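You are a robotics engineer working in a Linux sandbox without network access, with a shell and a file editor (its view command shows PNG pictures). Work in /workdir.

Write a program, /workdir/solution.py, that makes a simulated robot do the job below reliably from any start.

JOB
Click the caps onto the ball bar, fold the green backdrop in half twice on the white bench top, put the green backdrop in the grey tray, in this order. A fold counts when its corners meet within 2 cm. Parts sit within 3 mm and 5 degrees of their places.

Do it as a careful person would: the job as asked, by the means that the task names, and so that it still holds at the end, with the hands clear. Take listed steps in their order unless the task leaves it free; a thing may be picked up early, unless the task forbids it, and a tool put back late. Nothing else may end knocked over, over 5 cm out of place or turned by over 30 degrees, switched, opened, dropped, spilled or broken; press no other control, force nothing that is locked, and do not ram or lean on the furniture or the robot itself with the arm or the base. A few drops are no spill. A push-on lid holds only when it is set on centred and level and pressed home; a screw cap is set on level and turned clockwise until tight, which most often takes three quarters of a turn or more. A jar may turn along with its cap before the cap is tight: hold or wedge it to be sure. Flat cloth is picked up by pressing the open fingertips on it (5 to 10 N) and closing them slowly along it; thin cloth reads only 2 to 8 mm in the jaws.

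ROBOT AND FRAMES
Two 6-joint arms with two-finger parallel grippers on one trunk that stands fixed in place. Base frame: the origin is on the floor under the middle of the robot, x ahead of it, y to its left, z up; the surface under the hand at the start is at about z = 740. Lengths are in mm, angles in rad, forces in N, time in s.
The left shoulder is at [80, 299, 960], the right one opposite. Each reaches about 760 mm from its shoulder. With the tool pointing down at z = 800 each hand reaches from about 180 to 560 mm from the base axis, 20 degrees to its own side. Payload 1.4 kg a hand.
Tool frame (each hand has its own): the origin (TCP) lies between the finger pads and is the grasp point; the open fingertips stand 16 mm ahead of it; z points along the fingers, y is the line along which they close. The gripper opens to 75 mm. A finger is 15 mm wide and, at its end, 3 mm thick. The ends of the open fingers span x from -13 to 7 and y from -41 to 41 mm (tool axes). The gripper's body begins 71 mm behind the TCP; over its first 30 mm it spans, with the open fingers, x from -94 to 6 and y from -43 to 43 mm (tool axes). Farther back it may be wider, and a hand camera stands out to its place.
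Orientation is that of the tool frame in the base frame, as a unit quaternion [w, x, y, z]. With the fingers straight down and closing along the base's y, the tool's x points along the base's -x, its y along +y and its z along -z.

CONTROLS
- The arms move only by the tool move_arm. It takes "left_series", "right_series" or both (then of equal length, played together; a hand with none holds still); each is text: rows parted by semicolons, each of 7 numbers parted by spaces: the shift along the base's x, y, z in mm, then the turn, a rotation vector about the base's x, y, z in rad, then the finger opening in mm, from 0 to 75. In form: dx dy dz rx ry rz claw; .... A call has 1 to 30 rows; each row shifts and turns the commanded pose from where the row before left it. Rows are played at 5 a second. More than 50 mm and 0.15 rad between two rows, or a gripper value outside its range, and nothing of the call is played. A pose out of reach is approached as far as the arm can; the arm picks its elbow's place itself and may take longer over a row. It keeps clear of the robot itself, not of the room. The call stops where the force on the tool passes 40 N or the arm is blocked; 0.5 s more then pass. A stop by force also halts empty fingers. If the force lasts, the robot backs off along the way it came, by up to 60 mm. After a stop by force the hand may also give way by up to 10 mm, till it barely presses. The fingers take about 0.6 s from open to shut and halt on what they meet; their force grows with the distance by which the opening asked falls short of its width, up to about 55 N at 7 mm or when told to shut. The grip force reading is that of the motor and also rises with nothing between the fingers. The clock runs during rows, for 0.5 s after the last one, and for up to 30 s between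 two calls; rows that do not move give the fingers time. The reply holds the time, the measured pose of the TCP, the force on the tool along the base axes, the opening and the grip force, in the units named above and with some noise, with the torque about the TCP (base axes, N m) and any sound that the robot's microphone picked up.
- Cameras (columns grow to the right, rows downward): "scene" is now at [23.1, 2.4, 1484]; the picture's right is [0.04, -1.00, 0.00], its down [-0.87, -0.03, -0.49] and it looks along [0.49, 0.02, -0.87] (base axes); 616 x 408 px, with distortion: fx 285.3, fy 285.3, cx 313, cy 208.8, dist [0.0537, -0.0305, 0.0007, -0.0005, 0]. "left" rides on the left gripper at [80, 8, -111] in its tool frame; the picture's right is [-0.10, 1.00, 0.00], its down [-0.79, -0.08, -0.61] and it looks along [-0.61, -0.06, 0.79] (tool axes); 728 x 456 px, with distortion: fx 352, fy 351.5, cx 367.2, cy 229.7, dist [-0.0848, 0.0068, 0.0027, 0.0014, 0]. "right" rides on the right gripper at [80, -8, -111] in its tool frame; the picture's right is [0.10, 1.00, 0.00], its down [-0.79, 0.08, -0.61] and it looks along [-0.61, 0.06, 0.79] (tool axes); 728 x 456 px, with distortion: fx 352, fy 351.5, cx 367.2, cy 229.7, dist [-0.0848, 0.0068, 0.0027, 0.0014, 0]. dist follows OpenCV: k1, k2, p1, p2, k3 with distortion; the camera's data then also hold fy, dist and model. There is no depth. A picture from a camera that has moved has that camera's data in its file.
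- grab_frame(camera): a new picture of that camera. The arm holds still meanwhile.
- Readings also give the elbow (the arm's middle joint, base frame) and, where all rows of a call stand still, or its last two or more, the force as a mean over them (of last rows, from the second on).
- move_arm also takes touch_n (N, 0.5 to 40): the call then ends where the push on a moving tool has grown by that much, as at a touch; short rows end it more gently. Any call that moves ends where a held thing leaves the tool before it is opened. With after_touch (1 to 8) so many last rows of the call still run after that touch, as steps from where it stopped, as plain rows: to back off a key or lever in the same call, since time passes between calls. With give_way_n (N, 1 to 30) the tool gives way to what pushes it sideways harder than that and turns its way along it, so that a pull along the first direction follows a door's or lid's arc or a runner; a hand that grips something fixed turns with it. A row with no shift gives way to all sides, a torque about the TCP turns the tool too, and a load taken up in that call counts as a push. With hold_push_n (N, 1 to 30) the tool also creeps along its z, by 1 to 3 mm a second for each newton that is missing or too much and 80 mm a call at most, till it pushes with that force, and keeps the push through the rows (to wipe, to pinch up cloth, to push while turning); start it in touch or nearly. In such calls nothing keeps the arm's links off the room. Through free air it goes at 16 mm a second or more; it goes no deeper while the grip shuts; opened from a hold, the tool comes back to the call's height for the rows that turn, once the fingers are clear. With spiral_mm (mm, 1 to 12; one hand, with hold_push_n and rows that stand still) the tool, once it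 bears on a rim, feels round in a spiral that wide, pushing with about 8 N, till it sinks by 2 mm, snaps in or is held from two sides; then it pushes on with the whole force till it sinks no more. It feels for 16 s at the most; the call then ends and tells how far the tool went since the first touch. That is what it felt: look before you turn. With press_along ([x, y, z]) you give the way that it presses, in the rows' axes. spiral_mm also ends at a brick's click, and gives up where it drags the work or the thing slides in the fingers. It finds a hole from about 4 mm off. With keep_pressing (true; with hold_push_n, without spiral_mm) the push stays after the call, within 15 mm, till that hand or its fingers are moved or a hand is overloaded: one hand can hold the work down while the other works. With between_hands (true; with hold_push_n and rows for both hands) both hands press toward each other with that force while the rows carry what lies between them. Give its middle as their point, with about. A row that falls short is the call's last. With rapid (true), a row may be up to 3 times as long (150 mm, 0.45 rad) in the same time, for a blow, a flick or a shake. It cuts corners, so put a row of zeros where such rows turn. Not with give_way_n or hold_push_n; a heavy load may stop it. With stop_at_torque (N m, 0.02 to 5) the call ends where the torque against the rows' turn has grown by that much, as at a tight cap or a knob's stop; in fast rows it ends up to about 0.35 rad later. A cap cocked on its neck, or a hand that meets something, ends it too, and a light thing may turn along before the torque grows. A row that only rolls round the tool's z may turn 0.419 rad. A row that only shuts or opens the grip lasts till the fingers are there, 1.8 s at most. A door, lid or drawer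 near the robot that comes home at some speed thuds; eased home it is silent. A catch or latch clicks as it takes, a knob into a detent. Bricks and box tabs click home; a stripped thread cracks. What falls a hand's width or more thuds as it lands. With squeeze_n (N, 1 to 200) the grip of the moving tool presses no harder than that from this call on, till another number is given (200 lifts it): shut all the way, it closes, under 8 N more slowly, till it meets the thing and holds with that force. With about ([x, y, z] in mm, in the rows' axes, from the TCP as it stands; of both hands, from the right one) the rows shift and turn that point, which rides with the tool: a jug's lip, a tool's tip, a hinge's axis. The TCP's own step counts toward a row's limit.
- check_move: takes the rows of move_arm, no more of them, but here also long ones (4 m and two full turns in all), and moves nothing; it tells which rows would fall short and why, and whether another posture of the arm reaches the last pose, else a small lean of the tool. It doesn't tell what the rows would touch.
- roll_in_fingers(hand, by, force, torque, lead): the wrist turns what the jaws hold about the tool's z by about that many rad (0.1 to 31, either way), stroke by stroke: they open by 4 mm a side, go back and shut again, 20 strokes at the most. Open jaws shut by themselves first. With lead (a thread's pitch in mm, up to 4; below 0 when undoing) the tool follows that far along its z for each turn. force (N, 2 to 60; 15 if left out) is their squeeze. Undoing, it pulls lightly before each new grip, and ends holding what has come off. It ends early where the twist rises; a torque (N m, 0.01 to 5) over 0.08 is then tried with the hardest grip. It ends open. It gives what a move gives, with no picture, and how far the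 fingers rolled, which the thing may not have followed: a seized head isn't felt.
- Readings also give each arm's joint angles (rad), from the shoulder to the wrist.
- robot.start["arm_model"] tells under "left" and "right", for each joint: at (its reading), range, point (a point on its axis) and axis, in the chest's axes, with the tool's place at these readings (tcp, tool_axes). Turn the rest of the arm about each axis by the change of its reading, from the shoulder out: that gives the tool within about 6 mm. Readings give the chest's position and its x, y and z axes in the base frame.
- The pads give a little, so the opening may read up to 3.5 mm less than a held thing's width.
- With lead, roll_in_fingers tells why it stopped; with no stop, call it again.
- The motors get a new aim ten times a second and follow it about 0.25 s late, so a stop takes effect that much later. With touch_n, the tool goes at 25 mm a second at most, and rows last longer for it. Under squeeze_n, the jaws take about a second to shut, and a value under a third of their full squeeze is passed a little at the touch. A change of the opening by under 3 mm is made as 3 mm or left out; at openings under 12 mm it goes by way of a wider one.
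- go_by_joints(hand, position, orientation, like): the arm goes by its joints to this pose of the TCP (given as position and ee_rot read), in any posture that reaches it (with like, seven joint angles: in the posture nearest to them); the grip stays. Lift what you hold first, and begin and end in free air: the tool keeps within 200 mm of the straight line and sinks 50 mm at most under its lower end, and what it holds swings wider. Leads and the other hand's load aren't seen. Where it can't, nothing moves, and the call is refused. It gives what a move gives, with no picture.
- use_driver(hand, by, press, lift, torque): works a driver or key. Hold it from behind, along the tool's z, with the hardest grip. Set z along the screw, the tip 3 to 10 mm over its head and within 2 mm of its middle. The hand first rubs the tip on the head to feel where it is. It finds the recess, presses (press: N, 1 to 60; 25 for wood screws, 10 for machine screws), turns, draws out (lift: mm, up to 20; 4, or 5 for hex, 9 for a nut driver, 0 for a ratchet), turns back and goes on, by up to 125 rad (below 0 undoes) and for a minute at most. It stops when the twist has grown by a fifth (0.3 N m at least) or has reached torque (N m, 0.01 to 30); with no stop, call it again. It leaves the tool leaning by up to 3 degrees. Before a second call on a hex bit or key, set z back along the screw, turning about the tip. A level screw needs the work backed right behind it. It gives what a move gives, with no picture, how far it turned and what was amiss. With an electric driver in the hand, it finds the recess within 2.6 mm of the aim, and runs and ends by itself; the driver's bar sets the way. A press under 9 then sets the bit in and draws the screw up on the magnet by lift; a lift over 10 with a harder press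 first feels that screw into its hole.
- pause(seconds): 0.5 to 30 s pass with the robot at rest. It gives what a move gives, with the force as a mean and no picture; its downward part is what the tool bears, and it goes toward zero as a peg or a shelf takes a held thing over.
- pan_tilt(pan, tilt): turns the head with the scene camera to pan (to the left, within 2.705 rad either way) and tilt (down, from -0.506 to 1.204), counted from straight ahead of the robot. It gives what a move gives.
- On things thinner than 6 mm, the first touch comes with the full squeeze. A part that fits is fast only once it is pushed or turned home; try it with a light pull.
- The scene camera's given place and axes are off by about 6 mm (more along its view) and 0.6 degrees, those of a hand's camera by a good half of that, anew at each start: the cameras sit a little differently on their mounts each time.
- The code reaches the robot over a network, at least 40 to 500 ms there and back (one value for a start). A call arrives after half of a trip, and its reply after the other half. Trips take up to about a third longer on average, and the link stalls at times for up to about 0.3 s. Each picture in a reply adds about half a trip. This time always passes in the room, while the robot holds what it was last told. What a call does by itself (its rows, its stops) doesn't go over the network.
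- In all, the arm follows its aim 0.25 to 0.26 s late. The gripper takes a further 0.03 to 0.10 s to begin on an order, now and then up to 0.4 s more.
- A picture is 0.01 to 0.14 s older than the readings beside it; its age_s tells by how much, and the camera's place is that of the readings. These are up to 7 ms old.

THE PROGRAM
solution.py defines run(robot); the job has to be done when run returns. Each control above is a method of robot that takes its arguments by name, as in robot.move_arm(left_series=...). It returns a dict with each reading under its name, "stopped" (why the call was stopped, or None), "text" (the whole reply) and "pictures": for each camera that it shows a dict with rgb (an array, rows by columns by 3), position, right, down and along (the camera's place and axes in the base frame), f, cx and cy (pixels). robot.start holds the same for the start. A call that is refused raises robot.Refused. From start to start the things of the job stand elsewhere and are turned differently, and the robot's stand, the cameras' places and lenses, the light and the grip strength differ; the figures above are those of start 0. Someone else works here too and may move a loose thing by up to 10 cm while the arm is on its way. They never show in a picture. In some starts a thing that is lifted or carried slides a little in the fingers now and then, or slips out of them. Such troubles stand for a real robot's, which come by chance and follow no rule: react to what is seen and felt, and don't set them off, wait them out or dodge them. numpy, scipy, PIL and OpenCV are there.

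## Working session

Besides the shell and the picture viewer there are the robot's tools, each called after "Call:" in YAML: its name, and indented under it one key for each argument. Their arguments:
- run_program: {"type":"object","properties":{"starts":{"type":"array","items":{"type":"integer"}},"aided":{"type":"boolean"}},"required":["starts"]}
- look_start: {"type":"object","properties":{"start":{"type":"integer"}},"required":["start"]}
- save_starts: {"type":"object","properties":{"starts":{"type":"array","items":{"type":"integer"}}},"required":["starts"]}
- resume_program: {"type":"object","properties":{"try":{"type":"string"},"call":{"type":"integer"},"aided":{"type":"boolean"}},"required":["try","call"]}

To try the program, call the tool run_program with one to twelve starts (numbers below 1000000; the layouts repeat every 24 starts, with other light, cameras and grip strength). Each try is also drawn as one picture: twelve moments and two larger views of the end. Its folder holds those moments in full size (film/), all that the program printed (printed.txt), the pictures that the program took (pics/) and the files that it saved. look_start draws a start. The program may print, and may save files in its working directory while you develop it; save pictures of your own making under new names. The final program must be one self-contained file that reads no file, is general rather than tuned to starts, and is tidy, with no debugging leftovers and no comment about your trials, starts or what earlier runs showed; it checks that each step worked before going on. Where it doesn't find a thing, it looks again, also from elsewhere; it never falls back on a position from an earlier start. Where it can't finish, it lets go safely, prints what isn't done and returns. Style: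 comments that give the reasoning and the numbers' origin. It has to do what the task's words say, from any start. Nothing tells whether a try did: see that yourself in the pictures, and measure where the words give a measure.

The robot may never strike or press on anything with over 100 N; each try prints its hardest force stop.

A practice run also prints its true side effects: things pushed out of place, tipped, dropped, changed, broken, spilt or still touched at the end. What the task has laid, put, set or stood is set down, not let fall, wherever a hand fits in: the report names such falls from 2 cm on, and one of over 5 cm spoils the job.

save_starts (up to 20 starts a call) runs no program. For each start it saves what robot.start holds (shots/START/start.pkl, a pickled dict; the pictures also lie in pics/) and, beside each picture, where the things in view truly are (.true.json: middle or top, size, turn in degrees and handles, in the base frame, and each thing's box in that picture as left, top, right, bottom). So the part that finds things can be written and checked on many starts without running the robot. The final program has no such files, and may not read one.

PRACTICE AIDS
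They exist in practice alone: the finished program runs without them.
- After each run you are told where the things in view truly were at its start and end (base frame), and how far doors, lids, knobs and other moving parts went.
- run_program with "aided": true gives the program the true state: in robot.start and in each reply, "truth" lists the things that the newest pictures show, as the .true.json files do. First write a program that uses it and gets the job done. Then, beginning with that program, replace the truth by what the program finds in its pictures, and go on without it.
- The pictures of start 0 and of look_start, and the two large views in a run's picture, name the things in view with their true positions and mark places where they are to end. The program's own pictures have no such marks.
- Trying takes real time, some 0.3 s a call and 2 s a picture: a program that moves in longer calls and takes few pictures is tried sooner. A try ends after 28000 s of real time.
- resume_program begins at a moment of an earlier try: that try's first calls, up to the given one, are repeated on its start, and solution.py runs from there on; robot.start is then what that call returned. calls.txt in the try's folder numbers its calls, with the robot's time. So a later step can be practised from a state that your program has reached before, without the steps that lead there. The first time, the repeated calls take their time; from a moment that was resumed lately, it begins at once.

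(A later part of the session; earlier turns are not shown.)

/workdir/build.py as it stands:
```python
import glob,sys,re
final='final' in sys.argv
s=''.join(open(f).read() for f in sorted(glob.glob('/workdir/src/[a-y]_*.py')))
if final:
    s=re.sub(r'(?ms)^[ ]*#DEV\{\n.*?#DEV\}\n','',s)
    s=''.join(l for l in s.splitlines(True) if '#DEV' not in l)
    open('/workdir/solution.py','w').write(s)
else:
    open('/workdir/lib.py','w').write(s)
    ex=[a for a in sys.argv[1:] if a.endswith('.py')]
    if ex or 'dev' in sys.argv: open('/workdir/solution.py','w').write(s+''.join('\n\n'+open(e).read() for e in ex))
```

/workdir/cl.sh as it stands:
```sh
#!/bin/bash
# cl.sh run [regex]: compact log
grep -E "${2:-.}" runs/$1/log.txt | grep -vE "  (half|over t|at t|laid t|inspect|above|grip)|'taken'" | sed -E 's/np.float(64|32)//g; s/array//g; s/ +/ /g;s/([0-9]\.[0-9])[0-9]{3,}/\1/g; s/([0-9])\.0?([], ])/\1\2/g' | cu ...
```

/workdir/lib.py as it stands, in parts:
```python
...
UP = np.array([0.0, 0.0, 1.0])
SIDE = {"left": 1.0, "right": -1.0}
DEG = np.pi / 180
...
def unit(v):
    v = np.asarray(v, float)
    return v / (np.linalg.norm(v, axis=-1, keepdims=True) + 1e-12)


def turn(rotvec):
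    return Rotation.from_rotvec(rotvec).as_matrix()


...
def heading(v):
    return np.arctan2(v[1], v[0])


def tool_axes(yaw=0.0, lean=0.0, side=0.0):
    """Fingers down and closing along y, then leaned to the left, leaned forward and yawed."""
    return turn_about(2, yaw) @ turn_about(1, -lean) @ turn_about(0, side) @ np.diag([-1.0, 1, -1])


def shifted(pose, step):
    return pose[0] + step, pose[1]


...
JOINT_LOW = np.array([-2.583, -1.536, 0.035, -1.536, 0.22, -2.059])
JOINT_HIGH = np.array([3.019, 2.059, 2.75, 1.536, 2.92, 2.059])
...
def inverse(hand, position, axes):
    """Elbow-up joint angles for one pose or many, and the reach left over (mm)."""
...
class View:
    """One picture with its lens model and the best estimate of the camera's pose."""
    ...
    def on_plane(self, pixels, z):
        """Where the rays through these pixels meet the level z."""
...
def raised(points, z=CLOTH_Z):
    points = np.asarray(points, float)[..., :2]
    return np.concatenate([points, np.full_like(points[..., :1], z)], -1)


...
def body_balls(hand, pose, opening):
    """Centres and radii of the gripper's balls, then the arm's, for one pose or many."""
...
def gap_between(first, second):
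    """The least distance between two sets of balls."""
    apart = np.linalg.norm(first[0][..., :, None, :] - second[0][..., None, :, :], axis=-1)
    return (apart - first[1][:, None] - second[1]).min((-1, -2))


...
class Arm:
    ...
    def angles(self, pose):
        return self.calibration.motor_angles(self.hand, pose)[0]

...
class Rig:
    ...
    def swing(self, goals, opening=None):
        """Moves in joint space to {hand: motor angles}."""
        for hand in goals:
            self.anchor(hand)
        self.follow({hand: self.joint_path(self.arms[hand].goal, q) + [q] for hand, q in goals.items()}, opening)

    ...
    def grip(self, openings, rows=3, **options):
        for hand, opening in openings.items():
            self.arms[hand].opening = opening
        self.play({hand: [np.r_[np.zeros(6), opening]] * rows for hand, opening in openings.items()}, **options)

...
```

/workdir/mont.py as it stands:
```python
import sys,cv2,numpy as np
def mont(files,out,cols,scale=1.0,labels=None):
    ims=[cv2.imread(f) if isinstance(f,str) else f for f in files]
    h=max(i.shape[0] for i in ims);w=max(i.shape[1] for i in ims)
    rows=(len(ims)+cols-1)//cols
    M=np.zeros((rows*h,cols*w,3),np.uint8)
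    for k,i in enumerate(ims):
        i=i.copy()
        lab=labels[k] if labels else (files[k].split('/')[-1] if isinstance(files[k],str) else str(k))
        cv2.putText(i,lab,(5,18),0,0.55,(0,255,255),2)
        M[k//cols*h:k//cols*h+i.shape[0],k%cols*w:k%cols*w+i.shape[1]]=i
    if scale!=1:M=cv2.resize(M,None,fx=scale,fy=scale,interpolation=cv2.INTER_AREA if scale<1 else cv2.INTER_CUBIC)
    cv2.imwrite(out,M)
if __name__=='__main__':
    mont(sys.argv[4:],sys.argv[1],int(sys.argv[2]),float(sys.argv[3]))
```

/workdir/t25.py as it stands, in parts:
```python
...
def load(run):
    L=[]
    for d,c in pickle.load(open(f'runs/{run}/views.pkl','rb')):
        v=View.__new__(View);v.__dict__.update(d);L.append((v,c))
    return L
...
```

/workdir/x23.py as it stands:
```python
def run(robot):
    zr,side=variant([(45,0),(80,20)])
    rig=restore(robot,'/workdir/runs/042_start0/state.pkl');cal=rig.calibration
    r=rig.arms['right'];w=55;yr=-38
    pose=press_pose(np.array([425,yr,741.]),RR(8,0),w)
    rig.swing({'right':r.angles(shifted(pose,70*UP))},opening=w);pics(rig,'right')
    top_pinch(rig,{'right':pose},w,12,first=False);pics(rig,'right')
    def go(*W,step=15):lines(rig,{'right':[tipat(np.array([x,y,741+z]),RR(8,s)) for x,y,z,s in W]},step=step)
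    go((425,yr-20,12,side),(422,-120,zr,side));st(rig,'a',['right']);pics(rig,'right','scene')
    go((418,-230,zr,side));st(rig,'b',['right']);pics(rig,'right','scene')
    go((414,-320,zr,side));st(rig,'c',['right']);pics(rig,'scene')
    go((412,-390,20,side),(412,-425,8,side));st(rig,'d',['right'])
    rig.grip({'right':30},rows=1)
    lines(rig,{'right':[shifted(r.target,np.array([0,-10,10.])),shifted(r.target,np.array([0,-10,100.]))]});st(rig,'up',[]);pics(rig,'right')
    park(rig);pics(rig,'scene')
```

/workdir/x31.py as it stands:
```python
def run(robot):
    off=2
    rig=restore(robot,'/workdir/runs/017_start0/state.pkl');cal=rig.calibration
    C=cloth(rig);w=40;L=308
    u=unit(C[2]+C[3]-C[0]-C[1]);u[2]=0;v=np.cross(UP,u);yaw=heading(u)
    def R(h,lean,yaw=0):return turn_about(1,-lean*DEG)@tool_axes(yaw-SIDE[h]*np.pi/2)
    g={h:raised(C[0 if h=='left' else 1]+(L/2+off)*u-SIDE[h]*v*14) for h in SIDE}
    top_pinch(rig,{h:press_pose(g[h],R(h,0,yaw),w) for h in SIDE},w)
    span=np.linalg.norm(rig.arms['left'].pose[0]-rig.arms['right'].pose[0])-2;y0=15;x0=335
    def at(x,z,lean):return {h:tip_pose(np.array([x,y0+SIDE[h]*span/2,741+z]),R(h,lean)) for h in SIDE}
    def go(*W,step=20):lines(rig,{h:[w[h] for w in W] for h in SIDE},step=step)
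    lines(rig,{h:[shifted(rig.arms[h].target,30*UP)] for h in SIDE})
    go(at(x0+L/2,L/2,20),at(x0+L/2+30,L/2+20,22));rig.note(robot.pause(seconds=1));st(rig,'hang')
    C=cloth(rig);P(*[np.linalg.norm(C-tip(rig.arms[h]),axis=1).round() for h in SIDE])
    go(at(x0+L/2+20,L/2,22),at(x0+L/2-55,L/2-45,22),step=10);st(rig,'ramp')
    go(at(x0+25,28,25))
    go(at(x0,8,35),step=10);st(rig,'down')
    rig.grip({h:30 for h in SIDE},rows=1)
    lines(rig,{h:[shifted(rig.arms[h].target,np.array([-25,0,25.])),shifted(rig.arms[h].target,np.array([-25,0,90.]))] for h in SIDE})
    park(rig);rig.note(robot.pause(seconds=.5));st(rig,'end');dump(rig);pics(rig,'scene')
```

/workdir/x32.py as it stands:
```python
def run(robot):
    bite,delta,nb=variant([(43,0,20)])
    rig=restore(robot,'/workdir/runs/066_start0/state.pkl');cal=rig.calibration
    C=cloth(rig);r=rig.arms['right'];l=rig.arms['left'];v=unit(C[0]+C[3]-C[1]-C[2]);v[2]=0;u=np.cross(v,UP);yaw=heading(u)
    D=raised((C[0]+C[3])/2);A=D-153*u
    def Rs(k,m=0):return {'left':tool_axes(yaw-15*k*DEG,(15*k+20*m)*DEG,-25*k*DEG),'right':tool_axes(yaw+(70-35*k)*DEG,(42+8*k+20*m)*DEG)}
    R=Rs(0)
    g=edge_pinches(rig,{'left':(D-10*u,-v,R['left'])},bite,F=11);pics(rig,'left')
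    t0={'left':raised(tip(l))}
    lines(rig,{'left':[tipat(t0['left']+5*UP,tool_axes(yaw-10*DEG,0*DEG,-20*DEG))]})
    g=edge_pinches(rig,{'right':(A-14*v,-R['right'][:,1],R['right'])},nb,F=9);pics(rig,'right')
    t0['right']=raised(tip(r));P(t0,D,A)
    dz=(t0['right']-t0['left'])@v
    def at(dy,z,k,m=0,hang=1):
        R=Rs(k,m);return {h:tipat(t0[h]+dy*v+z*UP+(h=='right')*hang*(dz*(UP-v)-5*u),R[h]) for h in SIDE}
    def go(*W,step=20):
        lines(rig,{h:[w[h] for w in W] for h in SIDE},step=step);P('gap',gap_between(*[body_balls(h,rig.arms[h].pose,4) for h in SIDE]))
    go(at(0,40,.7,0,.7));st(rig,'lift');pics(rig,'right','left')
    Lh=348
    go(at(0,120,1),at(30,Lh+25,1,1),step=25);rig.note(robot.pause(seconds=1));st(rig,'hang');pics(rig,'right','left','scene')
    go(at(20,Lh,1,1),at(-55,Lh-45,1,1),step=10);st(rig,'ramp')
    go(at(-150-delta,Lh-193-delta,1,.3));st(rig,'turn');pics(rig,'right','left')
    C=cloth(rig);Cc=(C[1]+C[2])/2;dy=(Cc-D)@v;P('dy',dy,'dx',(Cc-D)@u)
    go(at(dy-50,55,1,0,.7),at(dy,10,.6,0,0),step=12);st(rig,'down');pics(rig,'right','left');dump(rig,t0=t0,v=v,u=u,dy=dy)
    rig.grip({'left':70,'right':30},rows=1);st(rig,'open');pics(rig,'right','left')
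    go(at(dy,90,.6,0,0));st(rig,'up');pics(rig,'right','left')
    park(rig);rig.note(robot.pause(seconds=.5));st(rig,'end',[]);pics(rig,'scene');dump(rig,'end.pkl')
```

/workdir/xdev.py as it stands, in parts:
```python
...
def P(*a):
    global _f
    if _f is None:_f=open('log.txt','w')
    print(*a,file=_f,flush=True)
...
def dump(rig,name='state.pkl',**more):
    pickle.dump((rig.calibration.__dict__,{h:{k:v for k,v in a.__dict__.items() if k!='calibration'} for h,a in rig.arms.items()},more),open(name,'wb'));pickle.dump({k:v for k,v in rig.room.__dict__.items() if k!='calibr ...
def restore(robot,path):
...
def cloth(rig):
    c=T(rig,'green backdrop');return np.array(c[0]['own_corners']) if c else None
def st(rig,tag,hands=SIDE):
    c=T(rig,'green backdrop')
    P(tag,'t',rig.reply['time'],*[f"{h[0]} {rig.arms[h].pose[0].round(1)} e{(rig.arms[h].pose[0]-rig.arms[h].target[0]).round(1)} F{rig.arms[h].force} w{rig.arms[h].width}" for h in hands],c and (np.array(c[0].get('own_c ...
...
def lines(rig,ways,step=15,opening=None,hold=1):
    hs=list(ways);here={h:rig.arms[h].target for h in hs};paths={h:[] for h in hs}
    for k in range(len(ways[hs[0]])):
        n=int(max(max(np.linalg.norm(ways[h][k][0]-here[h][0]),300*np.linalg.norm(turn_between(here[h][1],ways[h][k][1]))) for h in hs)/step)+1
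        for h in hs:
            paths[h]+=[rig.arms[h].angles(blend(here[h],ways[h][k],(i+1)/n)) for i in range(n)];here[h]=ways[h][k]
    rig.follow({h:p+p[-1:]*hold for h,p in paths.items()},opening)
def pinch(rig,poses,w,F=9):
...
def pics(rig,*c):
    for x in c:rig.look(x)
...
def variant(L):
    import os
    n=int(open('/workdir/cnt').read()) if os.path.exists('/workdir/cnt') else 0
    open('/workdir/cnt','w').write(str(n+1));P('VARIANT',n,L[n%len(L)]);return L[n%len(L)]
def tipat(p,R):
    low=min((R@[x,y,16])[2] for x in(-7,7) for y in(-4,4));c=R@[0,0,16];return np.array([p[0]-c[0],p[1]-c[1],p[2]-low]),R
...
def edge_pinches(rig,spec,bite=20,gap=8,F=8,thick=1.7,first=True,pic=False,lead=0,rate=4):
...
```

View /workdir/v/a.png

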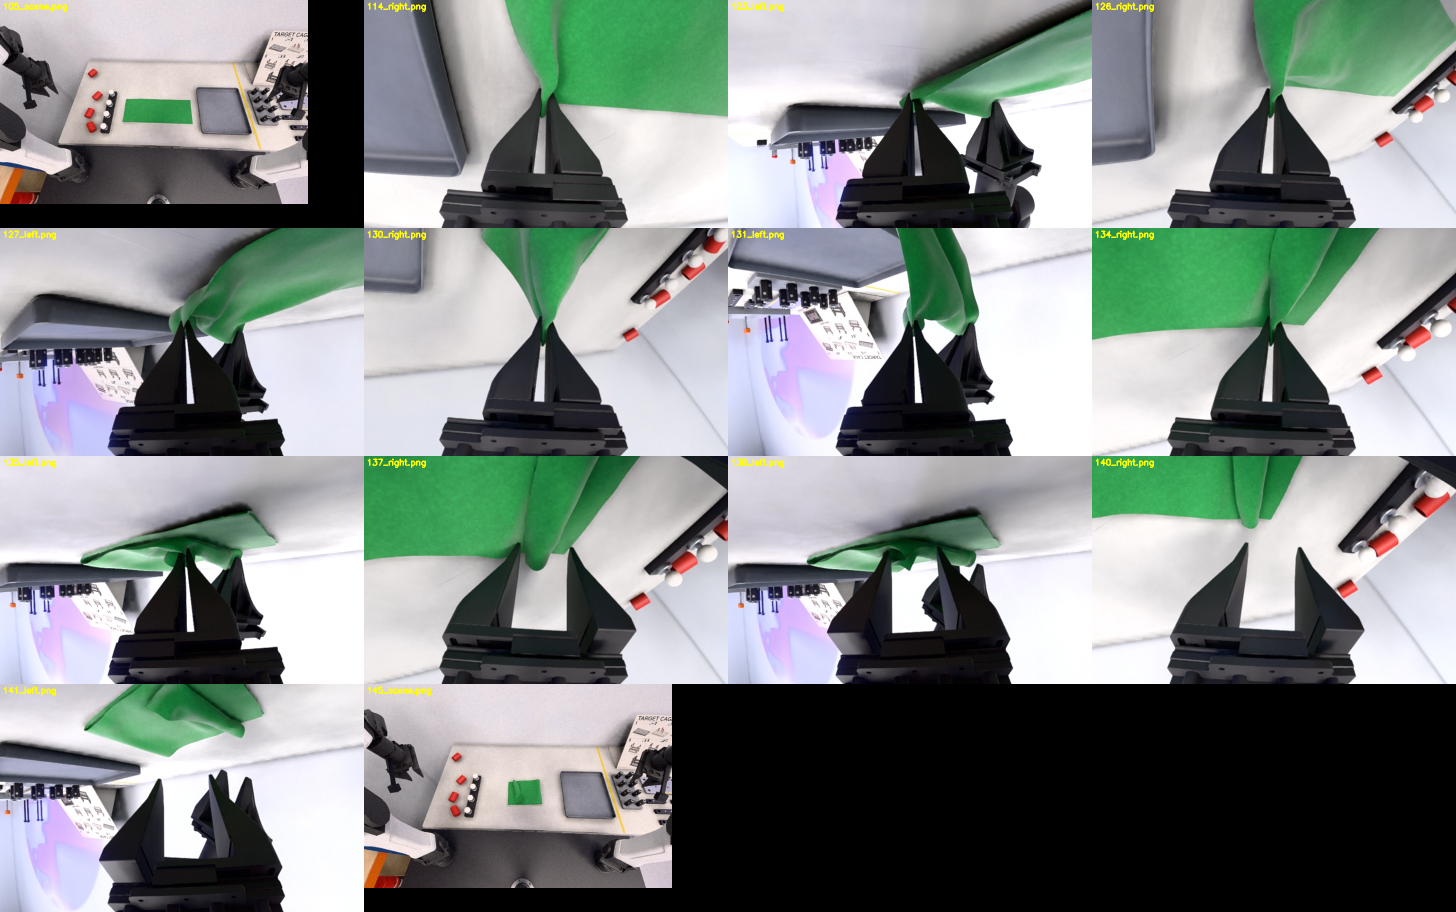

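```bash
cd /workdir && for d in $(ls -d runs/0[2-7]*_start0); do l=$(grep -E "^end " $d/log.txt 2>/dev/null| tail -1 | grep -oE "\(\[\[.*"); [ -n "$l" ] && echo "$d $l"; done | sed 's/runs\///; s/_start0//'
```

```text
021 ([[339, 205, 743], [312, -175, 742], [318, -174, 741], [323, 208, 741]], 765.0, 0.49)
026 ([[332, 212, 742], [344, -150, 743], [324, -152, 741], [321, 229, 741]], 755.0, 0.51)
027 ([[346, 227, 743], [357, -150, 743], [341, -152, 741], [330, 230, 741]], 767.0, 0.47)
028 ([[313, 226, 743], [322, -154, 744], [313, -156, 741], [303, 227, 741]], 768.0, 0.45)
029 ([[468, 230, 741], [475, -159, 741], [476, -157, 742], [470, 226, 744]], 745.0, 0.51)
032 ([[446, 79, 746], [464, 62, 741], [464, 61, 744], [446, 77, 753]], 762.0, 0.25)
034 ([[447, 51, 742], [476, 49, 743], [484, 24, 741], [451, 45, 746]], 764.0, 0.28)
035 ([[448, 48, 743], [452, 48, 741], [480, -27, 741], [448, 47, 746]], 760.0, 0.26)
036 ([[477, 35, 744], [480, 29, 744], [493, 17, 741], [475, 35, 747]], 771.0, 0.26)
037 ([[465, 74, 741], [431, 56, 741], [444, 68, 741], [466, 72, 749]], 760.0, 0.27)
039 ([[495, 258, 741], [503, -130, 741], [504, -129, 742], [496, 255, 743]], 746.0, 0.5)
040 ([[511, 133, 741], [493, 89, 741], [512, 93, 741], [511, 130, 743]], 769.0, 0.24)
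041 ([[498, 129, 743], [484, 140, 741], [510, 109, 741], [495, 129, 746]], 763.0, 0.26)
042 ([[507, 131, 743], [505, 131, 742], [522, 114, 741], [505, 129, 747]], 761.0, 0.26)
047 ([[453, 257, 741], [459, -130, 741], [486, -129, 743], [479, 255, 746]], 746.0, 0.47)
048 ([[485, 259, 741], [493, -130, 741], [494, -128, 743], [485, 255, 743]], 747.0, 0.51)
049 ([[486, 259, 741], [492, -130, 741], [494, -128, 742], [485, 256, 743]], 746.0, 0.51)
061 ([[470, 254, 741], [403, 126, 745], [409, 174, 743], [471, 251, 743]], 768.0, 0.24)
066 ([[470, 210, 741], [474, -179, 741], [474, -176, 743], [471, 207, 743]], 747.0, 0.5)
067 ([[457, 180, 760], [430, 229, 745], [492, 187, 741], [451, 188, 756]], 772.0, 0.28)
071 ([[481, 100, 741], [488, 58, 753], [487, 58, 755], [481, 97, 743]], 766.0, 0.26)
072 ([[465, 192, 750], [515, 236, 753], [533, 208, 742], [459, 211, 741]], 785.0, 0.24)
```

```bash
cd /workdir
sed -e 's/y0=15;x0=335/y0=40;x0=382/' x31.py > x40.py && python3 build.py xdev.py x40.py && grep -n "y0=" solution.py
```

```text
1883:    span=np.linalg.norm(rig.arms['left'].pose[0]-rig.arms['right'].pose[0])-2;y0=40;x0=382
```

Call:
resume_program:
  try: "017_start0"
  call: 55
  aided: true

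```text
start 0: the program ran to its end; ended at 136 s after 22 calls; force stops 0; side effects: none; picture: runs/083_start0/film.png
truly, at the start (base frame, mm): sphere cap middle [653.0, 451.0, 759.0], turned -31.0 degrees; sphere cap middle [361.0, 394.0, 759.0], turned 169.0 degrees; sphere cap middle [281.0, 362.0, 759.0], turned -144.0 degrees; sphere cap middle [476.0, 379.0, 759.0], turned 149.0 degrees; green backdrop middle [440.0, 44.0, 741.0], its own corners [[278.0, 225.0, 741.0], [296.0, -154.0, 741.0], [604.0, -137.0, 741.0], [582.0, 241.0, 742.0]], 98% lying open; white bench top top [498.0, -295.0, 740.0], turned -90.0 degrees; tray top [412.0, -342.0, 744.0], turned -90.0 degrees; ball bar middle [383.0, 290.0, 771.0], turned -90.0 degrees; grey tray middle [412.0, -342.0, 752.0], turned -90.0 degrees
truly, at the end (base frame, mm): sphere cap middle [653.0, 451.0, 759.0], turned -31.0 degrees; sphere cap middle [361.0, 394.0, 759.0], turned 169.0 degrees; sphere cap middle [281.0, 362.0, 759.0], turned -144.0 degrees; sphere cap middle [476.0, 379.0, 759.0], turned 149.0 degrees; green backdrop middle [450.0, 41.0, 741.0], its own corners [[518.0, 235.0, 741.0], [523.0, -153.0, 741.0], [523.0, -152.0, 742.0], [518.0, 232.0, 743.0]], 50% lying open; white bench top top [498.0, -295.0, 740.0], turned -90.0 degrees; tray top [412.0, -342.0, 744.0], turned -90.0 degrees; hexagon post middle [351.0, -546.0, 776.0], turned -90.0 degrees; hexagon post middle [409.0, -546.0, 776.0], turned -90.0 degrees; hexagon post middle [351.0, -604.0, 776.0], turned -90.0 degrees; hexagon post middle [467.0, -546.0, 776.0], turned -90.0 degrees; grey tray middle [412.0, -342.0, 752.0], turned -90.0 degrees; ball bar middle [383.0, 290.0, 771.0], turned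 -90.0 degrees; hexagon post middle [409.0, -604.0, 776.0], turned -90.0 degrees; post holder middle [438.0, -575.0, 747.0], turned -90.0 degrees; hexagon post middle [467.0, -604.0, 776.0], turned -90.0 degrees
```

```bash
cd /workdir && W=260 ./cl.sh 083_start0; tail -3 runs/083_start0/calls.txt | cut -c1-150; cat > t32.py <<'E'
from lib import *
import sys
sys.path.insert(0,'.')
np.set_printoptions(precision=1,suppress=True,linewidth=190)
def press_pose(p,R,w):
    low=min((R@[x,y,16])[2] for x in(-7,7) for y in(-w/2,w/2));c=R@[0,0,16];return np.array([p[0]-c[0],p[1]-c[1],p[2]-low]),R
for y in(-210,-130,-40,60):
  for lr,sr,yr in((0,0,0),(8,0,0),(15,0,0),(8,20,0),(8,20,10),(15,25,15),(15,25,0),(15,25,-15)):
    r=press_pose(np.array([510,y,741.]),tool_axes(yr*DEG,lr*DEG,sr*DEG),4)
    q,sp=inverse('right',*r);out=[]
    for ll,yl in((35,0),(40,0),(45,0),(45,-15),(45,-30)):
        l=press_pose(np.array([378,y,741.]),tool_axes(yl*DEG,ll*DEG),50);ql,spl=inverse('left',*l)
        out.append((round(gap_between(body_balls('left',l,50),body_balls('right',r,4))),round(spl),round(100*np.minimum(ql-JOINT_LOW,JOINT_HIGH-ql).min())))
    print(y,(lr,sr,yr),'spare',round(sp),round(100*np.minimum(q-JOINT_LOW,JOINT_HIGH-q).min()),out)
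E
python3 build.py; python3 t32.py
```

```text
press t 104 l [432.7 219 756 ] e[-1.7 0.1 -2.2] F[ 1.2 -0.9 15.3] w40.1 r [ 450.5 -130 760.3] e[-0.3 0.4 2 ] F[ 1.6 1.8 17.4] w39.8 ([[278, 225, 741], [296, -154, 741], [604, -137, 741], [582, 241, 742]], 752, 0.98)
shut t 113.4 l [433.8 218.9 755 ] e[-0.6 -0 -3.2] F[-1.1 -0.3 14.6] w4.1 r [ 448.7 -130.6 760 ] e[-2.1 -0.2 1.6] F[-1 0.9 17.8] w4.8 ([[297, 231, 741], [314, -157, 741], [590, -143, 741], [572, 241, 742]], 760, 0.93)
[7.6, 6.5]
hang t 119.3 l [557.3 213.3 926.9] e[-3 1.5 -5 ] F[-10.5 1.2 -2.6] w2 r [ 558.2 -132.1 924.7] e[-1.4 -0.6 -6.1] F[-9.9 -3.8 -3 ] w2 ([[568, 233, 768], [558, -151, 768], [579, -153, 771], [577, 227, 772]], 919, 0.13)
[145 392 393 141] [392 143 141 385]
ramp t 122.5 l [470.5 216.1 859 ] e[-3.7 1.1 -3.7] F[ 7.8 -1.3 -0.9] w2 r [ 472.4 -135.1 857.6] e[-2.7 0.3 -6.1] F[ 8.3 3.8 -0.8] w2 ([[556, 235, 741], [560, -152, 741], [563, -152, 743], [558, 231, 742]], 853, 0.33)
down t 126.5 l [368.6 216.4 760.4] e[-4.2 2 -2.2] F[1.9 0.1 5.2] w2 r [ 370.8 -136.2 760 ] e[-2.8 -1.7 -2.7] F[1.9 0.1 3.2] w2 ([[518, 235, 741], [523, -153, 741], [523, -152, 742], [518, 232, 743]], 754, 0.5)
end t 135.4 l [328.7 440.4 999.6] e[-1.8 0.3 -1.8] F[-5.4 -3.1 -3.2] w29.9 r [ 330.6 -439.4 997.3] e[-0.1 0.2 -1.8] F[ 0 0.9 -4.2] w30.3 ([[518, 235, 741], [523, -153, 741], [523, -152, 742], [518, 232, 743]], 747, 0.5)
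75 134.3 s move_arm
76 135.4 s pause
77 135.5 s grab_frame
-210 (0, 0, 0) spare 33 49 [(3, -11, 21), (10, -1, 21), (18, 8, 55), (19, 42, 77), (14, 67, 95)]
-210 (8, 0, 0) spare 68 78 [(-8, -11, 21), (-7, -1, 21), (1, 8, 55), (1, 42, 77), (1, 67, 95)]
-210 (15, 0, 0) spare 99 101 [(-3, -11, 21), (0, -1, 21), (0, 8, 55), (1, 42, 77), (0, 67, 95)]
-210 (8, 20, 0) spare 76 86 [(-8, -11, 21), (-11, -1, 21), (-5, 8, 55), (6, 42, 77), (17, 67, 95)]
-210 (8, 20, 10) spare 61 74 [(5, -11, 21), (8, -1, 21), (14, 8, 55), (22, 42, 77), (35, 67, 95)]
-210 (15, 25, 15) spare 77 86 [(29, -11, 21), (32, -1, 21), (36, 8, 55), (40, 42, 77), (49, 67, 95)]
-210 (15, 25, 0) spare 106 92 [(-1, -11, 21), (2, -1, 21), (5, 8, 55), (12, 42, 77), (20, 67, 95)]
-210 (15, 25, -15) spare 133 101 [(-8, -11, 21), (-10, -1, 21), (-10, 8, 55), (-9, 42, 77), (-3, 67, 95)]
-130 (0, 0, 0) spare 12 36 [(3, 63, 83), (10, 73, 75), (18, 84, 67), (19, 116, 81), (14, 138, 100)]
-130 (8, 0, 0) spare 46 68 [(-8, 63, 83), (-7, 73, 75), (1, 84, 67), (1, 116, 81), (1, 138, 100)]
-130 (15, 0, 0) spare 76 92 [(-3, 63, 83), (0, 73, 75), (0, 84, 67), (1, 116, 81), (0, 138, 100)]
-130 (8, 20, 0) spare 69 89 [(-8, 63, 83), (-11, 73, 75), (-5, 84, 67), (6, 116, 81), (17, 138, 100)]
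-130 (8, 20, 10) spare 54 77 [(5, 63, 83), (8, 73, 75), (14, 84, 67), (22, 116, 81), (35, 138, 100)]
-130 (15, 25, 15) spare 73 90 [(29, 63, 83), (32, 73, 75), (36, 84, 67), (40, 116, 81), (49, 138, 100)]
-130 (15, 25, 0) spare 101 98 [(-1, 63, 83), (2, 73, 75), (5, 84, 67), (12, 116, 81), (20, 138, 100)]
-130 (15, 25, -15) spare 126 108 [(-8, 63, 83), (-10, 73, 75), (-10, 84, 67), (-9, 116, 81), (-3, 138, 100)]
-40 (0, 0, 0) spare -23 14 [(3, 142, 87), (10, 154, 79), (18, 166, 71), (19, 195, 71), (14, 214, 62)]
-40 (8, 0, 0) spare 8 42 [(-8, 142, 87), (-7, 154, 79), (1, 166, 71), (1, 195, 71), (1, 214, 62)]
-40 (15, 0, 0) spare 35 73 [(-3, 142, 87), (0, 154, 79), (0, 166, 71), (1, 195, 71), (0, 214, 62)]
-40 (8, 20, 0) spare 45 84 [(-8, 142, 87), (-11, 154, 79), (-5, 166, 71), (6, 195, 71), (17, 214, 62)]
-40 (8, 20, 10) spare 30 71 [(5, 142, 87), (8, 154, 79), (14, 166, 71), (22, 195, 71), (35, 214, 62)]
-40 (15, 25, 15) spare 53 93 [(29, 142, 87), (32, 154, 79), (36, 166, 71), (40, 195, 71), (49, 214, 62)]
-40 (15, 25, 0) spare 79 104 [(-1, 142, 87), (2, 154, 79), (5, 166, 71), (12, 195, 71), (20, 214, 62)]
-40 (15, 25, -15) spare 101 116 [(-8, 142, 87), (-10, 154, 79), (-10, 166, 71), (-9, 195, 71), (-3, 214, 62)]
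60 (0, 0, 0) spare -76 14 [(3, 222, 58), (10, 238, 51), (18, 252, 44), (19, 275, 34), (14, 287, 29)]
60 (8, 0, 0) spare -48 21 [(-8, 222, 58), (-7, 238, 51), (1, 252, 44), (1, 275, 34), (1, 287, 29)]
60 (15, 0, 0) spare -23 21 [(-3, 222, 58), (0, 238, 51), (0, 252, 44), (1, 275, 34), (0, 287, 29)]
60 (8, 20, 0) spare 2 36 [(-8, 222, 58), (-11, 238, 51), (-5, 252, 44), (6, 275, 34), (17, 287, 29)]
60 (8, 20, 10) spare -13 21 [(5, 222, 58), (8, 238, 51), (14, 252, 44), (22, 275, 34), (35, 287, 29)]
60 (15, 25, 15) spare 13 66 [(29, 222, 58), (32, 238, 51), (36, 252, 44), (40, 275, 34), (49, 287, 29)]
60 (15, 25, 0) spare 37 90 [(-1, 222, 58), (2, 238, 51), (5, 252, 44), (12, 275, 34), (20, 287, 29)]
60 (15, 25, -15) spare 55 98 [(-8, 222, 58), (-10, 238, 51), (-10, 252, 44), (-9, 275, 34), (-3, 287, 29)]
```

```bash
cd /workdir && cat > x41.py <<'E'
def run(robot):
    bite,nb,nl,noff=variant([(43,43,42,14)])
    rig=restore(robot,'/workdir/runs/083_start0/state.pkl');cal=rig.calibration
    C=cloth(rig);r=rig.arms['right'];l=rig.arms['left'];v=unit(C[0]+C[3]-C[1]-C[2]);v[2]=0;u=np.cross(v,UP);yaw=heading(u)
    Cc=raised((C[1]+C[2])/2);B=Cc-154*u
    def Rs(k,m=0):return {'right':tool_axes(yaw+15*k*DEG,(8+7*k+5*m)*DEG,25*k*DEG),'left':tool_axes(yaw-15*k*DEG,(nl+5*k+12*m)*DEG)}
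    R=Rs(0)
    g=edge_pinches(rig,{'right':(Cc-10*u,v,R['right'])},bite,F=11,pic=False);pics(rig,'right')
    t0={'right':raised(g['right'][0]+16*g['right'][1][:,2])}
    lines(rig,{'right':[tipat(t0['right']+3*UP,Rs(1)['right'])]})
    pose=press_pose(B+noff*u+15*v,R['left'],50)
    rig.swing({'left':l.angles(shifted(pose,np.array([-10,80,70.])))},opening=50);pics(rig,'left')
    g=edge_pinches(rig,{'left':(B+noff*u,v,R['left'])},nb,F=11,pic=True,first=False)
    P('gap',gap_between(*[body_balls(h,rig.arms[h].pose,4) for h in SIDE]))
    t0['left']=raised(g['left'][0]+16*g['left'][1][:,2]);P(t0,Cc,B)
    def at(dy,z,k,m=0):R=Rs(k,m);return {h:tipat(t0[h]+dy*v+z*UP,R[h]) for h in SIDE}
    def go(*W,step=20):
        lines(rig,{h:[w[h] for w in W] for h in SIDE},step=step);P('gap',gap_between(*[body_balls(h,rig.arms[h].pose,4) for h in SIDE]))
    go(at(0,40,1));st(rig,'lift');pics(rig,'right','left')
    go(at(0,120,1),at(0,240,1,1),step=25);st(rig,'high')
    go(at(0,160,1,.5));st(rig,'turn')
    C=cloth(rig);D=(C[0]+C[3])/2;dy=(D-t0['right'])@v-33;P('dy',dy,'dx',(D-Cc)@u)
    go(at(dy-120,130,1),at(dy-30,40,1),at(dy,12,1),step=12);st(rig,'down');pics(rig,'right','left','scene');dump(rig,t0=t0,v=v,u=u,dy=dy,R=Rs(1))
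E
rm -f cnt; python3 build.py xdev.py x41.py
```

```text
(no output)
```

Call:
resume_program:
  try: "083_start0"
  call: 77
  aided: true

```text
start 0: the program ran to its end; ended at 176 s after 26 calls; force stops 0; side effects: bd cloth is still touched; picture: runs/084_start0/film.png
truly, at the start (base frame, mm): sphere cap middle [653.0, 451.0, 759.0], turned -31.0 degrees; sphere cap middle [361.0, 394.0, 759.0], turned 169.0 degrees; sphere cap middle [281.0, 362.0, 759.0], turned -144.0 degrees; sphere cap middle [476.0, 379.0, 759.0], turned 149.0 degrees; green backdrop middle [440.0, 44.0, 741.0], its own corners [[278.0, 225.0, 741.0], [296.0, -154.0, 741.0], [604.0, -137.0, 741.0], [582.0, 241.0, 742.0]], 98% lying open; white bench top top [498.0, -295.0, 740.0], turned -90.0 degrees; tray top [412.0, -342.0, 744.0], turned -90.0 degrees; ball bar middle [383.0, 290.0, 771.0], turned -90.0 degrees; grey tray middle [412.0, -342.0, 752.0], turned -90.0 degrees
truly, at the end (base frame, mm): sphere cap middle [653.0, 451.0, 759.0], turned -31.0 degrees; sphere cap middle [361.0, 394.0, 759.0], turned 169.0 degrees; sphere cap middle [281.0, 362.0, 759.0], turned -144.0 degrees; sphere cap middle [476.0, 379.0, 759.0], turned 149.0 degrees; green backdrop middle [491.0, -29.0, 746.0], its own corners [[553.0, 87.0, 741.0], [521.0, 39.0, 750.0], [520.0, 35.0, 758.0], [556.0, 78.0, 743.0]], 27% lying open; ball bar middle [383.0, 290.0, 771.0], turned -90.0 degrees; grey tray middle [412.0, -342.0, 752.0], turned -90.0 degrees
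```

```bash
cd /workdir && W=260 ./cl.sh 084_start0; python3 mont.py v/a.png 4 0.5 $(ls runs/084_start0/pics/*.png | sort -t/ -k4 -n | tail -9); tail -1 runs/084_start0/calls.txt
```

```text
VARIANT 0 (43, 43, 42, 14)
press right [-2.33 1.24 1.94] tilt -0.3 16.7
shut right inner moved -14.7 w 5.8 9.4
press left [-3.32 0.75 1.71] tilt -0 16.7
shut left inner moved -22.3 w 0 37.5
gap 28.2
{'right': ([ 512.47, -111.63, 741 ]), 'left': ([ 382.48, -113.32, 741 ])} [ 523 -152.5 741 ] [ 369.01 -154.49 741 ]
gap 53.5
lift t 166.7 l [ 367.5 -108 792.4] e[-2.1 1.9 -2.5] F[ 2.8 -7.9 -3.2] w0 r [ 507.2 -118.5 792.3] e[-2.8 -0.8 -4.7] F[-1.7 0.4 -3.4] w3.1 ([[526, 218, 741], [519, -105, 775], [518, -109, 783], [527, 213, 743]], 795, 0.48)
gap 53.5
high t 169.5 l [ 370.2 -109.9 996.6] e[-0.1 0.2 2.6] F[ 1.8 1.6 -4.5] w0 r [ 511.5 -118.1 999.2] e[ 2.3 -0.1 -0.2] F[-8.7 -0.2 -3.5] w3.1 ([[556, 76, 741], [523, -104, 985], [522, -109, 994], [560, 66, 743]], 1004, 0.27)
gap 64.1
turn t 171.5 l [ 366 -107.1 910.6] e[-3.1 3.1 -6.8] F[-1.3 0.6 2.7] w0 r [ 508.3 -118.9 915.9] e[-0.9 -1.2 -4 ] F[0.5 2 2.7] w3.1 ([[557, 75, 741], [520, -105, 900], [519, -109, 908], [560, 66, 743]], 919, 0.3)
dy 148.5 dx 38.3
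gap 56.7
down t 176.1 l [365.8 40.1 767.5] e[-2.8 2.5 -2.5] F[-0.2 -1.5 2.9] w0 r [509.2 26.5 769.7] e[-0.4 -1.2 -1.8] F[-12 -6.2 2.9] w3.1 ([[553, 87, 741], [521, 39, 750], [520, 35, 758], [556, 78, 743]], 776, 0.27)
103 176.4 s grab_frame
```

View /workdir/v/a.png

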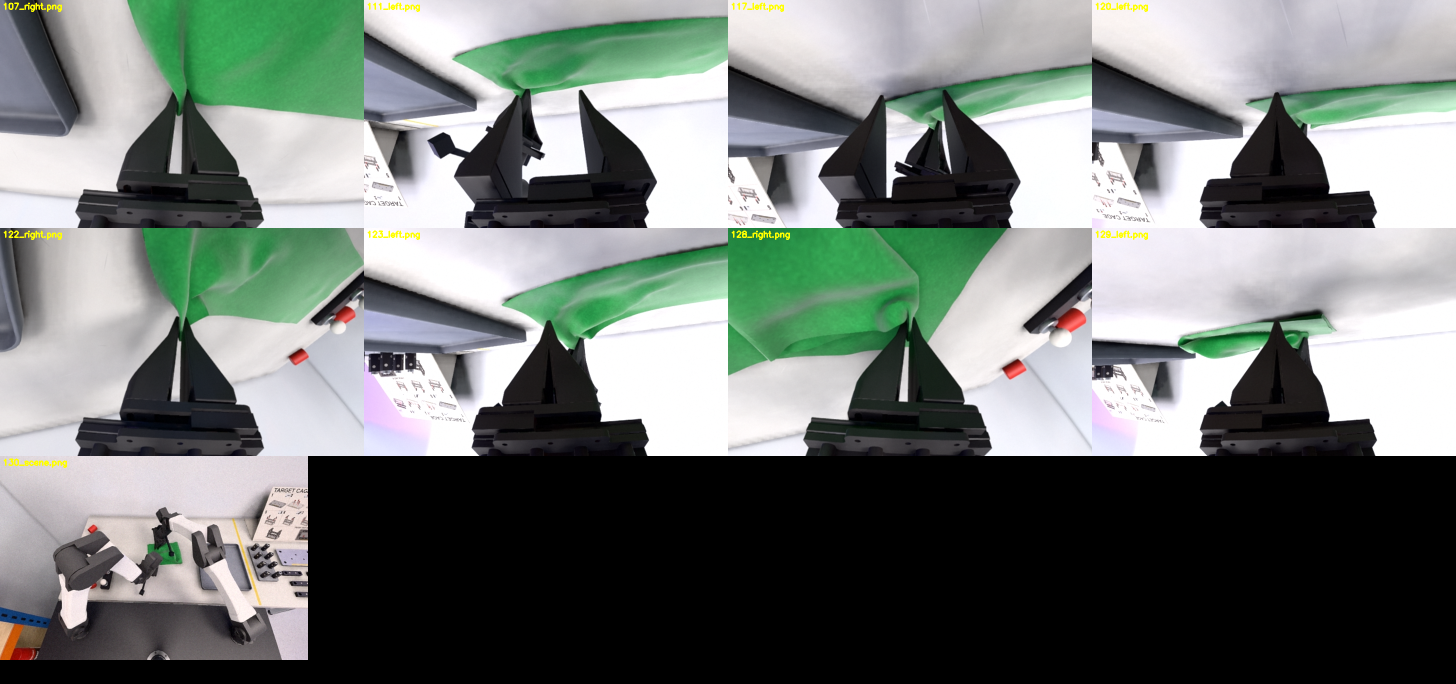

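```bash
cd /workdir && cat > t33.py <<'E'
from lib import *
import json,pickle,glob,sys
np.set_printoptions(precision=1,suppress=True,linewidth=190)
def loadpic(f):
    j=json.load(open(f.replace('.png','.json')));j=j.get('camera',j) if isinstance(j.get('camera'),dict) else j;j['rgb']=cv2.imread(f)[...,::-1];return j
for run,pk in(('071_start0','end.pkl'),('042_start0','state.pkl'),('041_start0','state.pkl'),('032_start0','state.pkl'),('066_start0','state.pkl'),('083_start0','state.pkl')):
    fs=sorted(glob.glob(f'runs/{run}/pics/*scene.png'),key=lambda f:int(f.split('/')[-1].split('_')[0]))
    x=pickle.load(open('runs/083_start0/state.pkl','rb'))[0]['x'][48:54]
    v=View('scene',loadpic(fs[-1]));p,a=v.read_pose;v.pose=(p+a@x[:3],a@turn(x[3:]))
    g=cv2.resize(v.field['green'],None,fx=4,fy=4,interpolation=cv2.INTER_CUBIC);m=(g>0.5*np.percentile(v.field['green'][v.green],60)).astype(np.uint8)
    c=max(cv2.findContours(m,cv2.RETR_EXTERNAL,cv2.CHAIN_APPROX_NONE)[0],key=len)[:,0]
    pts=v.on_plane((c+.5)/4-.5,742)[:,:2];r=cv2.minAreaRect(pts.astype(np.float32));print(run,np.array(r[0]),np.array(r[1]),round(r[2]),pts.min(0),pts.max(0))
E
python3 t33.py
```

```text
071_start0 [415.6   0.2] [164.1 192.8] 4 [329.8 -99.8] [502.7  97.8]
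042_start0 [437.   36.8] [196.5 161.5] 90 [356.  -61.1] [518.3 135.4]
041_start0 [427.4  36.1] [160.3 199.5] 1 [346.7 -64.5] [509.2 136.6]
032_start0 [392.9 -24.4] [169.  187.8] 8 [ 298.5 -118.2] [478.2  76.6]
066_start0 [396.5  14.7] [387.9 153.9] 90 [ 319.5 -179.2] [473.5 208.7]
083_start0 [446.4  40. ] [157.  385.8] 0 [ 367.  -152.6] [524.4 233. ]
```

```bash
cd /workdir && for d in $(ls -d runs/0[3-6]*_start0); do l=$(grep -E "^(hang|high|free)" $d/log.txt 2>/dev/null| head -1 | grep -oE "\(\[\[.*"); [ -n "$l" ] && echo "$d $l"; done | sed 's/runs\///; s/_start0//'
```

```text
032 ([[457, 112, 741], [482, 70, 741], [481, 73, 742], [458, 109, 743]], 920.0, 0.13)
034 ([[489, 68, 796], [513, 58, 801], [501, 42, 810], [492, 72, 804]], 989.0, 0.07)
035 ([[483, 90, 791], [490, 87, 786], [496, 56, 804], [488, 105, 801]], 984.0, 0.07)
036 ([[501, 105, 791], [503, 89, 795], [500, 31, 802], [499, 115, 799]], 977.0, 0.07)
037 ([[486, 104, 765], [453, 110, 741], [470, 95, 756], [485, 133, 773]], 953.0, 0.07)
039 ([[530, 251, 760], [513, -121, 760], [557, -129, 765], [541, 250, 764]], 913.0, 0.18)
040 ([[495, 171, 742], [486, 135, 741], [504, 153, 748], [495, 177, 746]], 932.0, 0.08)
041 ([[503, 214, 761], [487, 212, 746], [510, 189, 768], [501, 218, 765]], 952.0, 0.06)
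042 ([[503, 223, 756], [506, 223, 756], [523, 207, 771], [505, 225, 763]], 949.0, 0.06)
047 ([[534, 257, 755], [542, -126, 756], [548, -127, 785], [533, 249, 784]], 920.0, 0.18)
048 ([[533, 255, 772], [537, -130, 774], [550, -130, 778], [550, 250, 777]], 926.0, 0.17)
049 ([[539, 255, 775], [536, -128, 776], [553, -130, 780], [550, 249, 780]], 928.0, 0.13)
066 ([[518, 208, 774], [516, -177, 774], [533, -176, 777], [526, 201, 779]], 925.0, 0.18)
067 ([[444, 206, 1121], [438, 226, 751], [498, 209, 780], [444, 208, 1124]], 1144.0, 0.07)
068 ([[480, 70, 741], [307, -194, 838], [463, -149, 985], [481, 67, 743]], 992.0, 0.31)
```

```bash
cd /workdir
cat > t32.py <<'E'
from lib import *
np.set_printoptions(precision=1,suppress=True,linewidth=190)
def press_pose(p,R,w):
    low=min((R@[x,y,16])[2] for x in(-7,7) for y in(-w/2,w/2));c=R@[0,0,16];return np.array([p[0]-c[0],p[1]-c[1],p[2]-low]),R
print('gap; rows far(lean,yaw) cols near(lean,yaw)')
N=((35,0),(40,0),(45,0),(45,-10),(45,-20),(45,10))
print(N)
for lr in(0,8,15):
  for yr in(0,10,20,30,45):
    r=press_pose(np.array([510,-130,741.]),tool_axes(yr*DEG,lr*DEG),51)
    sp=[round(inverse('right',r[0]+[0,y+130,0],r[1])[1]) for y in(-210,-130,-40,0)]
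    print(lr,yr,[round(gap_between(body_balls('left',press_pose(np.array([382,-130,741.]),tool_axes(yl*DEG,ll*DEG),51),51),body_balls('right',r,51))) for ll,yl in N],sp)
E
python3 t32.py; grep -h -E "press|shut" runs/06[2-9]_start0/log.txt runs/07[0-2]_start0/log.txt | cut -c1-110 | grep -v " t " | head -50
```

```text
gap; rows far(lean,yaw) cols near(lean,yaw)
((35, 0), (40, 0), (45, 0), (45, -10), (45, -20), (45, 10))
0 0 [0, 6, 15, 15, 15, 10] [33, 12, -23, -43]
0 10 [0, 7, 12, 17, 22, 9] [32, 11, -26, -46]
0 20 [4, 12, 19, 22, 27, 5] [32, 10, -28, -49]
0 30 [1, 12, 24, 32, 37, 3] [34, 10, -29, -50]
0 45 [1, 11, 24, 45, 58, 3] [39, 13, -27, -49]
8 0 [-6, -8, -2, -2, -3, -4] [68, 46, 8, -13]
8 10 [-13, -11, -9, -5, 1, -11] [67, 46, 7, -13]
8 20 [-17, -9, -3, 6, 10, -11] [68, 45, 7, -14]
8 30 [-3, 0, 8, 15, 24, 3] [68, 46, 7, -14]
8 45 [21, 27, 34, 40, 48, 31] [69, 46, 7, -14]
15 0 [-6, 0, 0, 1, 0, -2] [99, 76, 35, 14]
15 10 [-9, -11, -13, -9, -8, -13] [99, 77, 37, 16]
15 20 [-9, -15, -9, -5, 3, -15] [99, 77, 38, 17]
15 30 [1, 1, 5, 9, 16, 6] [98, 77, 39, 17]
15 45 [25, 29, 35, 39, 45, 34] [95, 75, 38, 17]
press right [-0.23 -2.42  3.26] tilt -0.7500330797839854 12.3
press left [-2.24 -0.46  1.34] tilt -0.2766412397938284 12.0
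shut right inner moved -4.802019246276845 w 5.4 8.2
shut left inner moved -4.378942684130022 w 3.4 7.3
press right [-1.07 -0.25  3.  ] tilt -0.33422636090731395 13.2
shut right inner moved -10.152410761723177 w 4.8 33.2
press left [-2.92  0.56 -0.13] tilt 0.35827844849797086 10.8
shut left inner moved -7.537512747663875 w 3.1 5.9
press right [-1.16 -0.3   2.97] tilt -0.1410803410389064 11.8
shut right inner moved -10.169558133948197 w 3.7 8.7
press right [-1.9  -2.14  2.18] tilt -0.362207122421286 18.6
shut right inner moved -5.458649347545913 w 7.5 31.7
press left [-4.35 -0.07 -0.39] tilt 0.0037622893623386706 9.9
shut left inner moved -11.600489940584314 w 3.1 15.0
press right [-0.35 -1.23  3.32] tilt -0.15376139292615904 13.8
shut right inner moved -7.202145401658477 w 1.7 54.1
press left [-4.37  1.25 -0.2 ] tilt 0.3163347416046075 10.7
shut left inner moved -5.435824624962336 w 2.4 10.9
press right [-0.45  0.56  3.02] tilt -0.12329963338278888 11.8
shut right inner moved -7.144666615227139 w 3.1 8.3
press left [-3.46  0.3  -0.63] tilt 0.4646157503345872 11.0
press right [-2.74  1.02  4.37] tilt -0.3787552076497288 13.0
shut left inner moved -7.547913130652752 w 2.7 14.1
shut right inner moved -7.2887459888682855 w 3.1 15.3
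press right [-2.88 -0.79  3.84] tilt 0.23928236592871172 11.9
press left [-2.68 -2.13  2.34] tilt -0.1929693273767336 10.8
shut right inner moved -3.120843369114157 w 1.4 55.0
shut left inner moved -0.308960112647501 w 1.4 55.8
press right [-1.82 -1.35  2.62] tilt -0.21666180172201696 14.8
shut right inner moved -4.856128191656076 w 5.4 34.4
press right [-1.82 -1.35  2.62] tilt -0.21666180172201696 14.8
shut right inner moved -4.856128191656076 w 5.4 34.4
press left [-3.64 -1.15  0.99] tilt -0.3463714786247853 14.0
shut left inner moved -8.557741743135992 w 1.7 55.2
press left [-3.    0.32 -1.07] tilt -0.18065711486990504 14.1
shut left inner moved -9.013152779610923 w 5.1 6.3
press right [-2.79 -2.06  5.31] tilt -0.007297312461286943 16.4
shut right inner moved -9.135573762127736 w 0.0 38.2
```

```bash
cd /workdir && tail -18 runs/071_start0/calls.txt | cut -c1-80; cat > x42.py <<'E'
def run(robot):
    z0,z1,dist,w=variant([(20,12,50,30),(14,14,55,30),(26,18,50,30)])
    rig=restore(robot,'/workdir/runs/071_start0/state.pkl');m=rig.more;t0,v,u,dy=m['t0'],m['v'],m['u'],m['dy'];yaw=heading(u)
    R={'right':tool_axes(yaw+15*DEG,15*DEG,25*DEG),'left':tool_axes(yaw-30*DEG,50*DEG)}
    def at(dy,z):return {h:tipat(t0[h]+dy*v+z*UP,R[h]) for h in SIDE}
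    def go(*W,step=20,**k):lines(rig,{h:[w[h] for w in W] for h in SIDE},step=step,**k)
    rig.grip({h:w for h in SIDE},rows=1);st(rig,'open');pics(rig,'right')
    for i in range(1,5):
        t=i/4;go(at(dy+w/2-5+dist*t,z0+(z1-z0)*min(1,t*1.3)),step=6);st(rig,'s',['right']);pics(rig,'right')
    go(at(dy+w/2+dist,90));pics(rig,'right','left');st(rig,'end',[])
E
rm -f cnt; python3 build.py xdev.py x42.py
```

```text
97 168.9 s grab_frame
98 169.0 s grab_frame
99 171.7 s move_arm
100 173.4 s move_arm
101 173.5 s grab_frame
102 173.6 s grab_frame
103 178.0 s move_arm
104 178.1 s grab_frame
105 178.2 s grab_frame
106 179.7 s move_arm
107 179.7 s grab_frame
108 179.8 s grab_frame
109 183.5 s move_arm
110 183.5 s grab_frame
111 183.7 s grab_frame
112 188.5 s move_arm
113 189.6 s pause
114 189.6 s grab_frame
```

Call:
resume_program:
  try: "071_start0"
  call: 105
  aided: true

```text
start 0: the program ran to its end; ended at 188 s after 13 calls; force stops 0; side effects: none; picture: runs/085_start0/film.png
truly, at the start (base frame, mm): sphere cap middle [653.0, 451.0, 759.0], turned -31.0 degrees; sphere cap middle [361.0, 394.0, 759.0], turned 169.0 degrees; sphere cap middle [281.0, 362.0, 759.0], turned -144.0 degrees; sphere cap middle [476.0, 379.0, 759.0], turned 149.0 degrees; green backdrop middle [440.0, 44.0, 741.0], its own corners [[278.0, 225.0, 741.0], [296.0, -154.0, 741.0], [604.0, -137.0, 741.0], [582.0, 241.0, 742.0]], 98% lying open; white bench top top [498.0, -295.0, 740.0], turned -90.0 degrees; tray top [412.0, -342.0, 744.0], turned -90.0 degrees; ball bar middle [383.0, 290.0, 771.0], turned -90.0 degrees; grey tray middle [412.0, -342.0, 752.0], turned -90.0 degrees
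truly, at the end (base frame, mm): sphere cap middle [653.0, 451.0, 759.0], turned -31.0 degrees; sphere cap middle [361.0, 394.0, 759.0], turned 169.0 degrees; sphere cap middle [281.0, 362.0, 759.0], turned -144.0 degrees; sphere cap middle [476.0, 379.0, 759.0], turned 149.0 degrees; green backdrop middle [418.0, -17.0, 744.0], its own corners [[470.0, 88.0, 741.0], [475.0, 68.0, 761.0], [467.0, 87.0, 756.0], [470.0, 85.0, 743.0]], 26% lying open; tray top [412.0, -342.0, 744.0], turned -90.0 degrees; ball bar middle [383.0, 290.0, 771.0], turned -90.0 degrees; grey tray middle [412.0, -342.0, 752.0], turned -90.0 degrees
```

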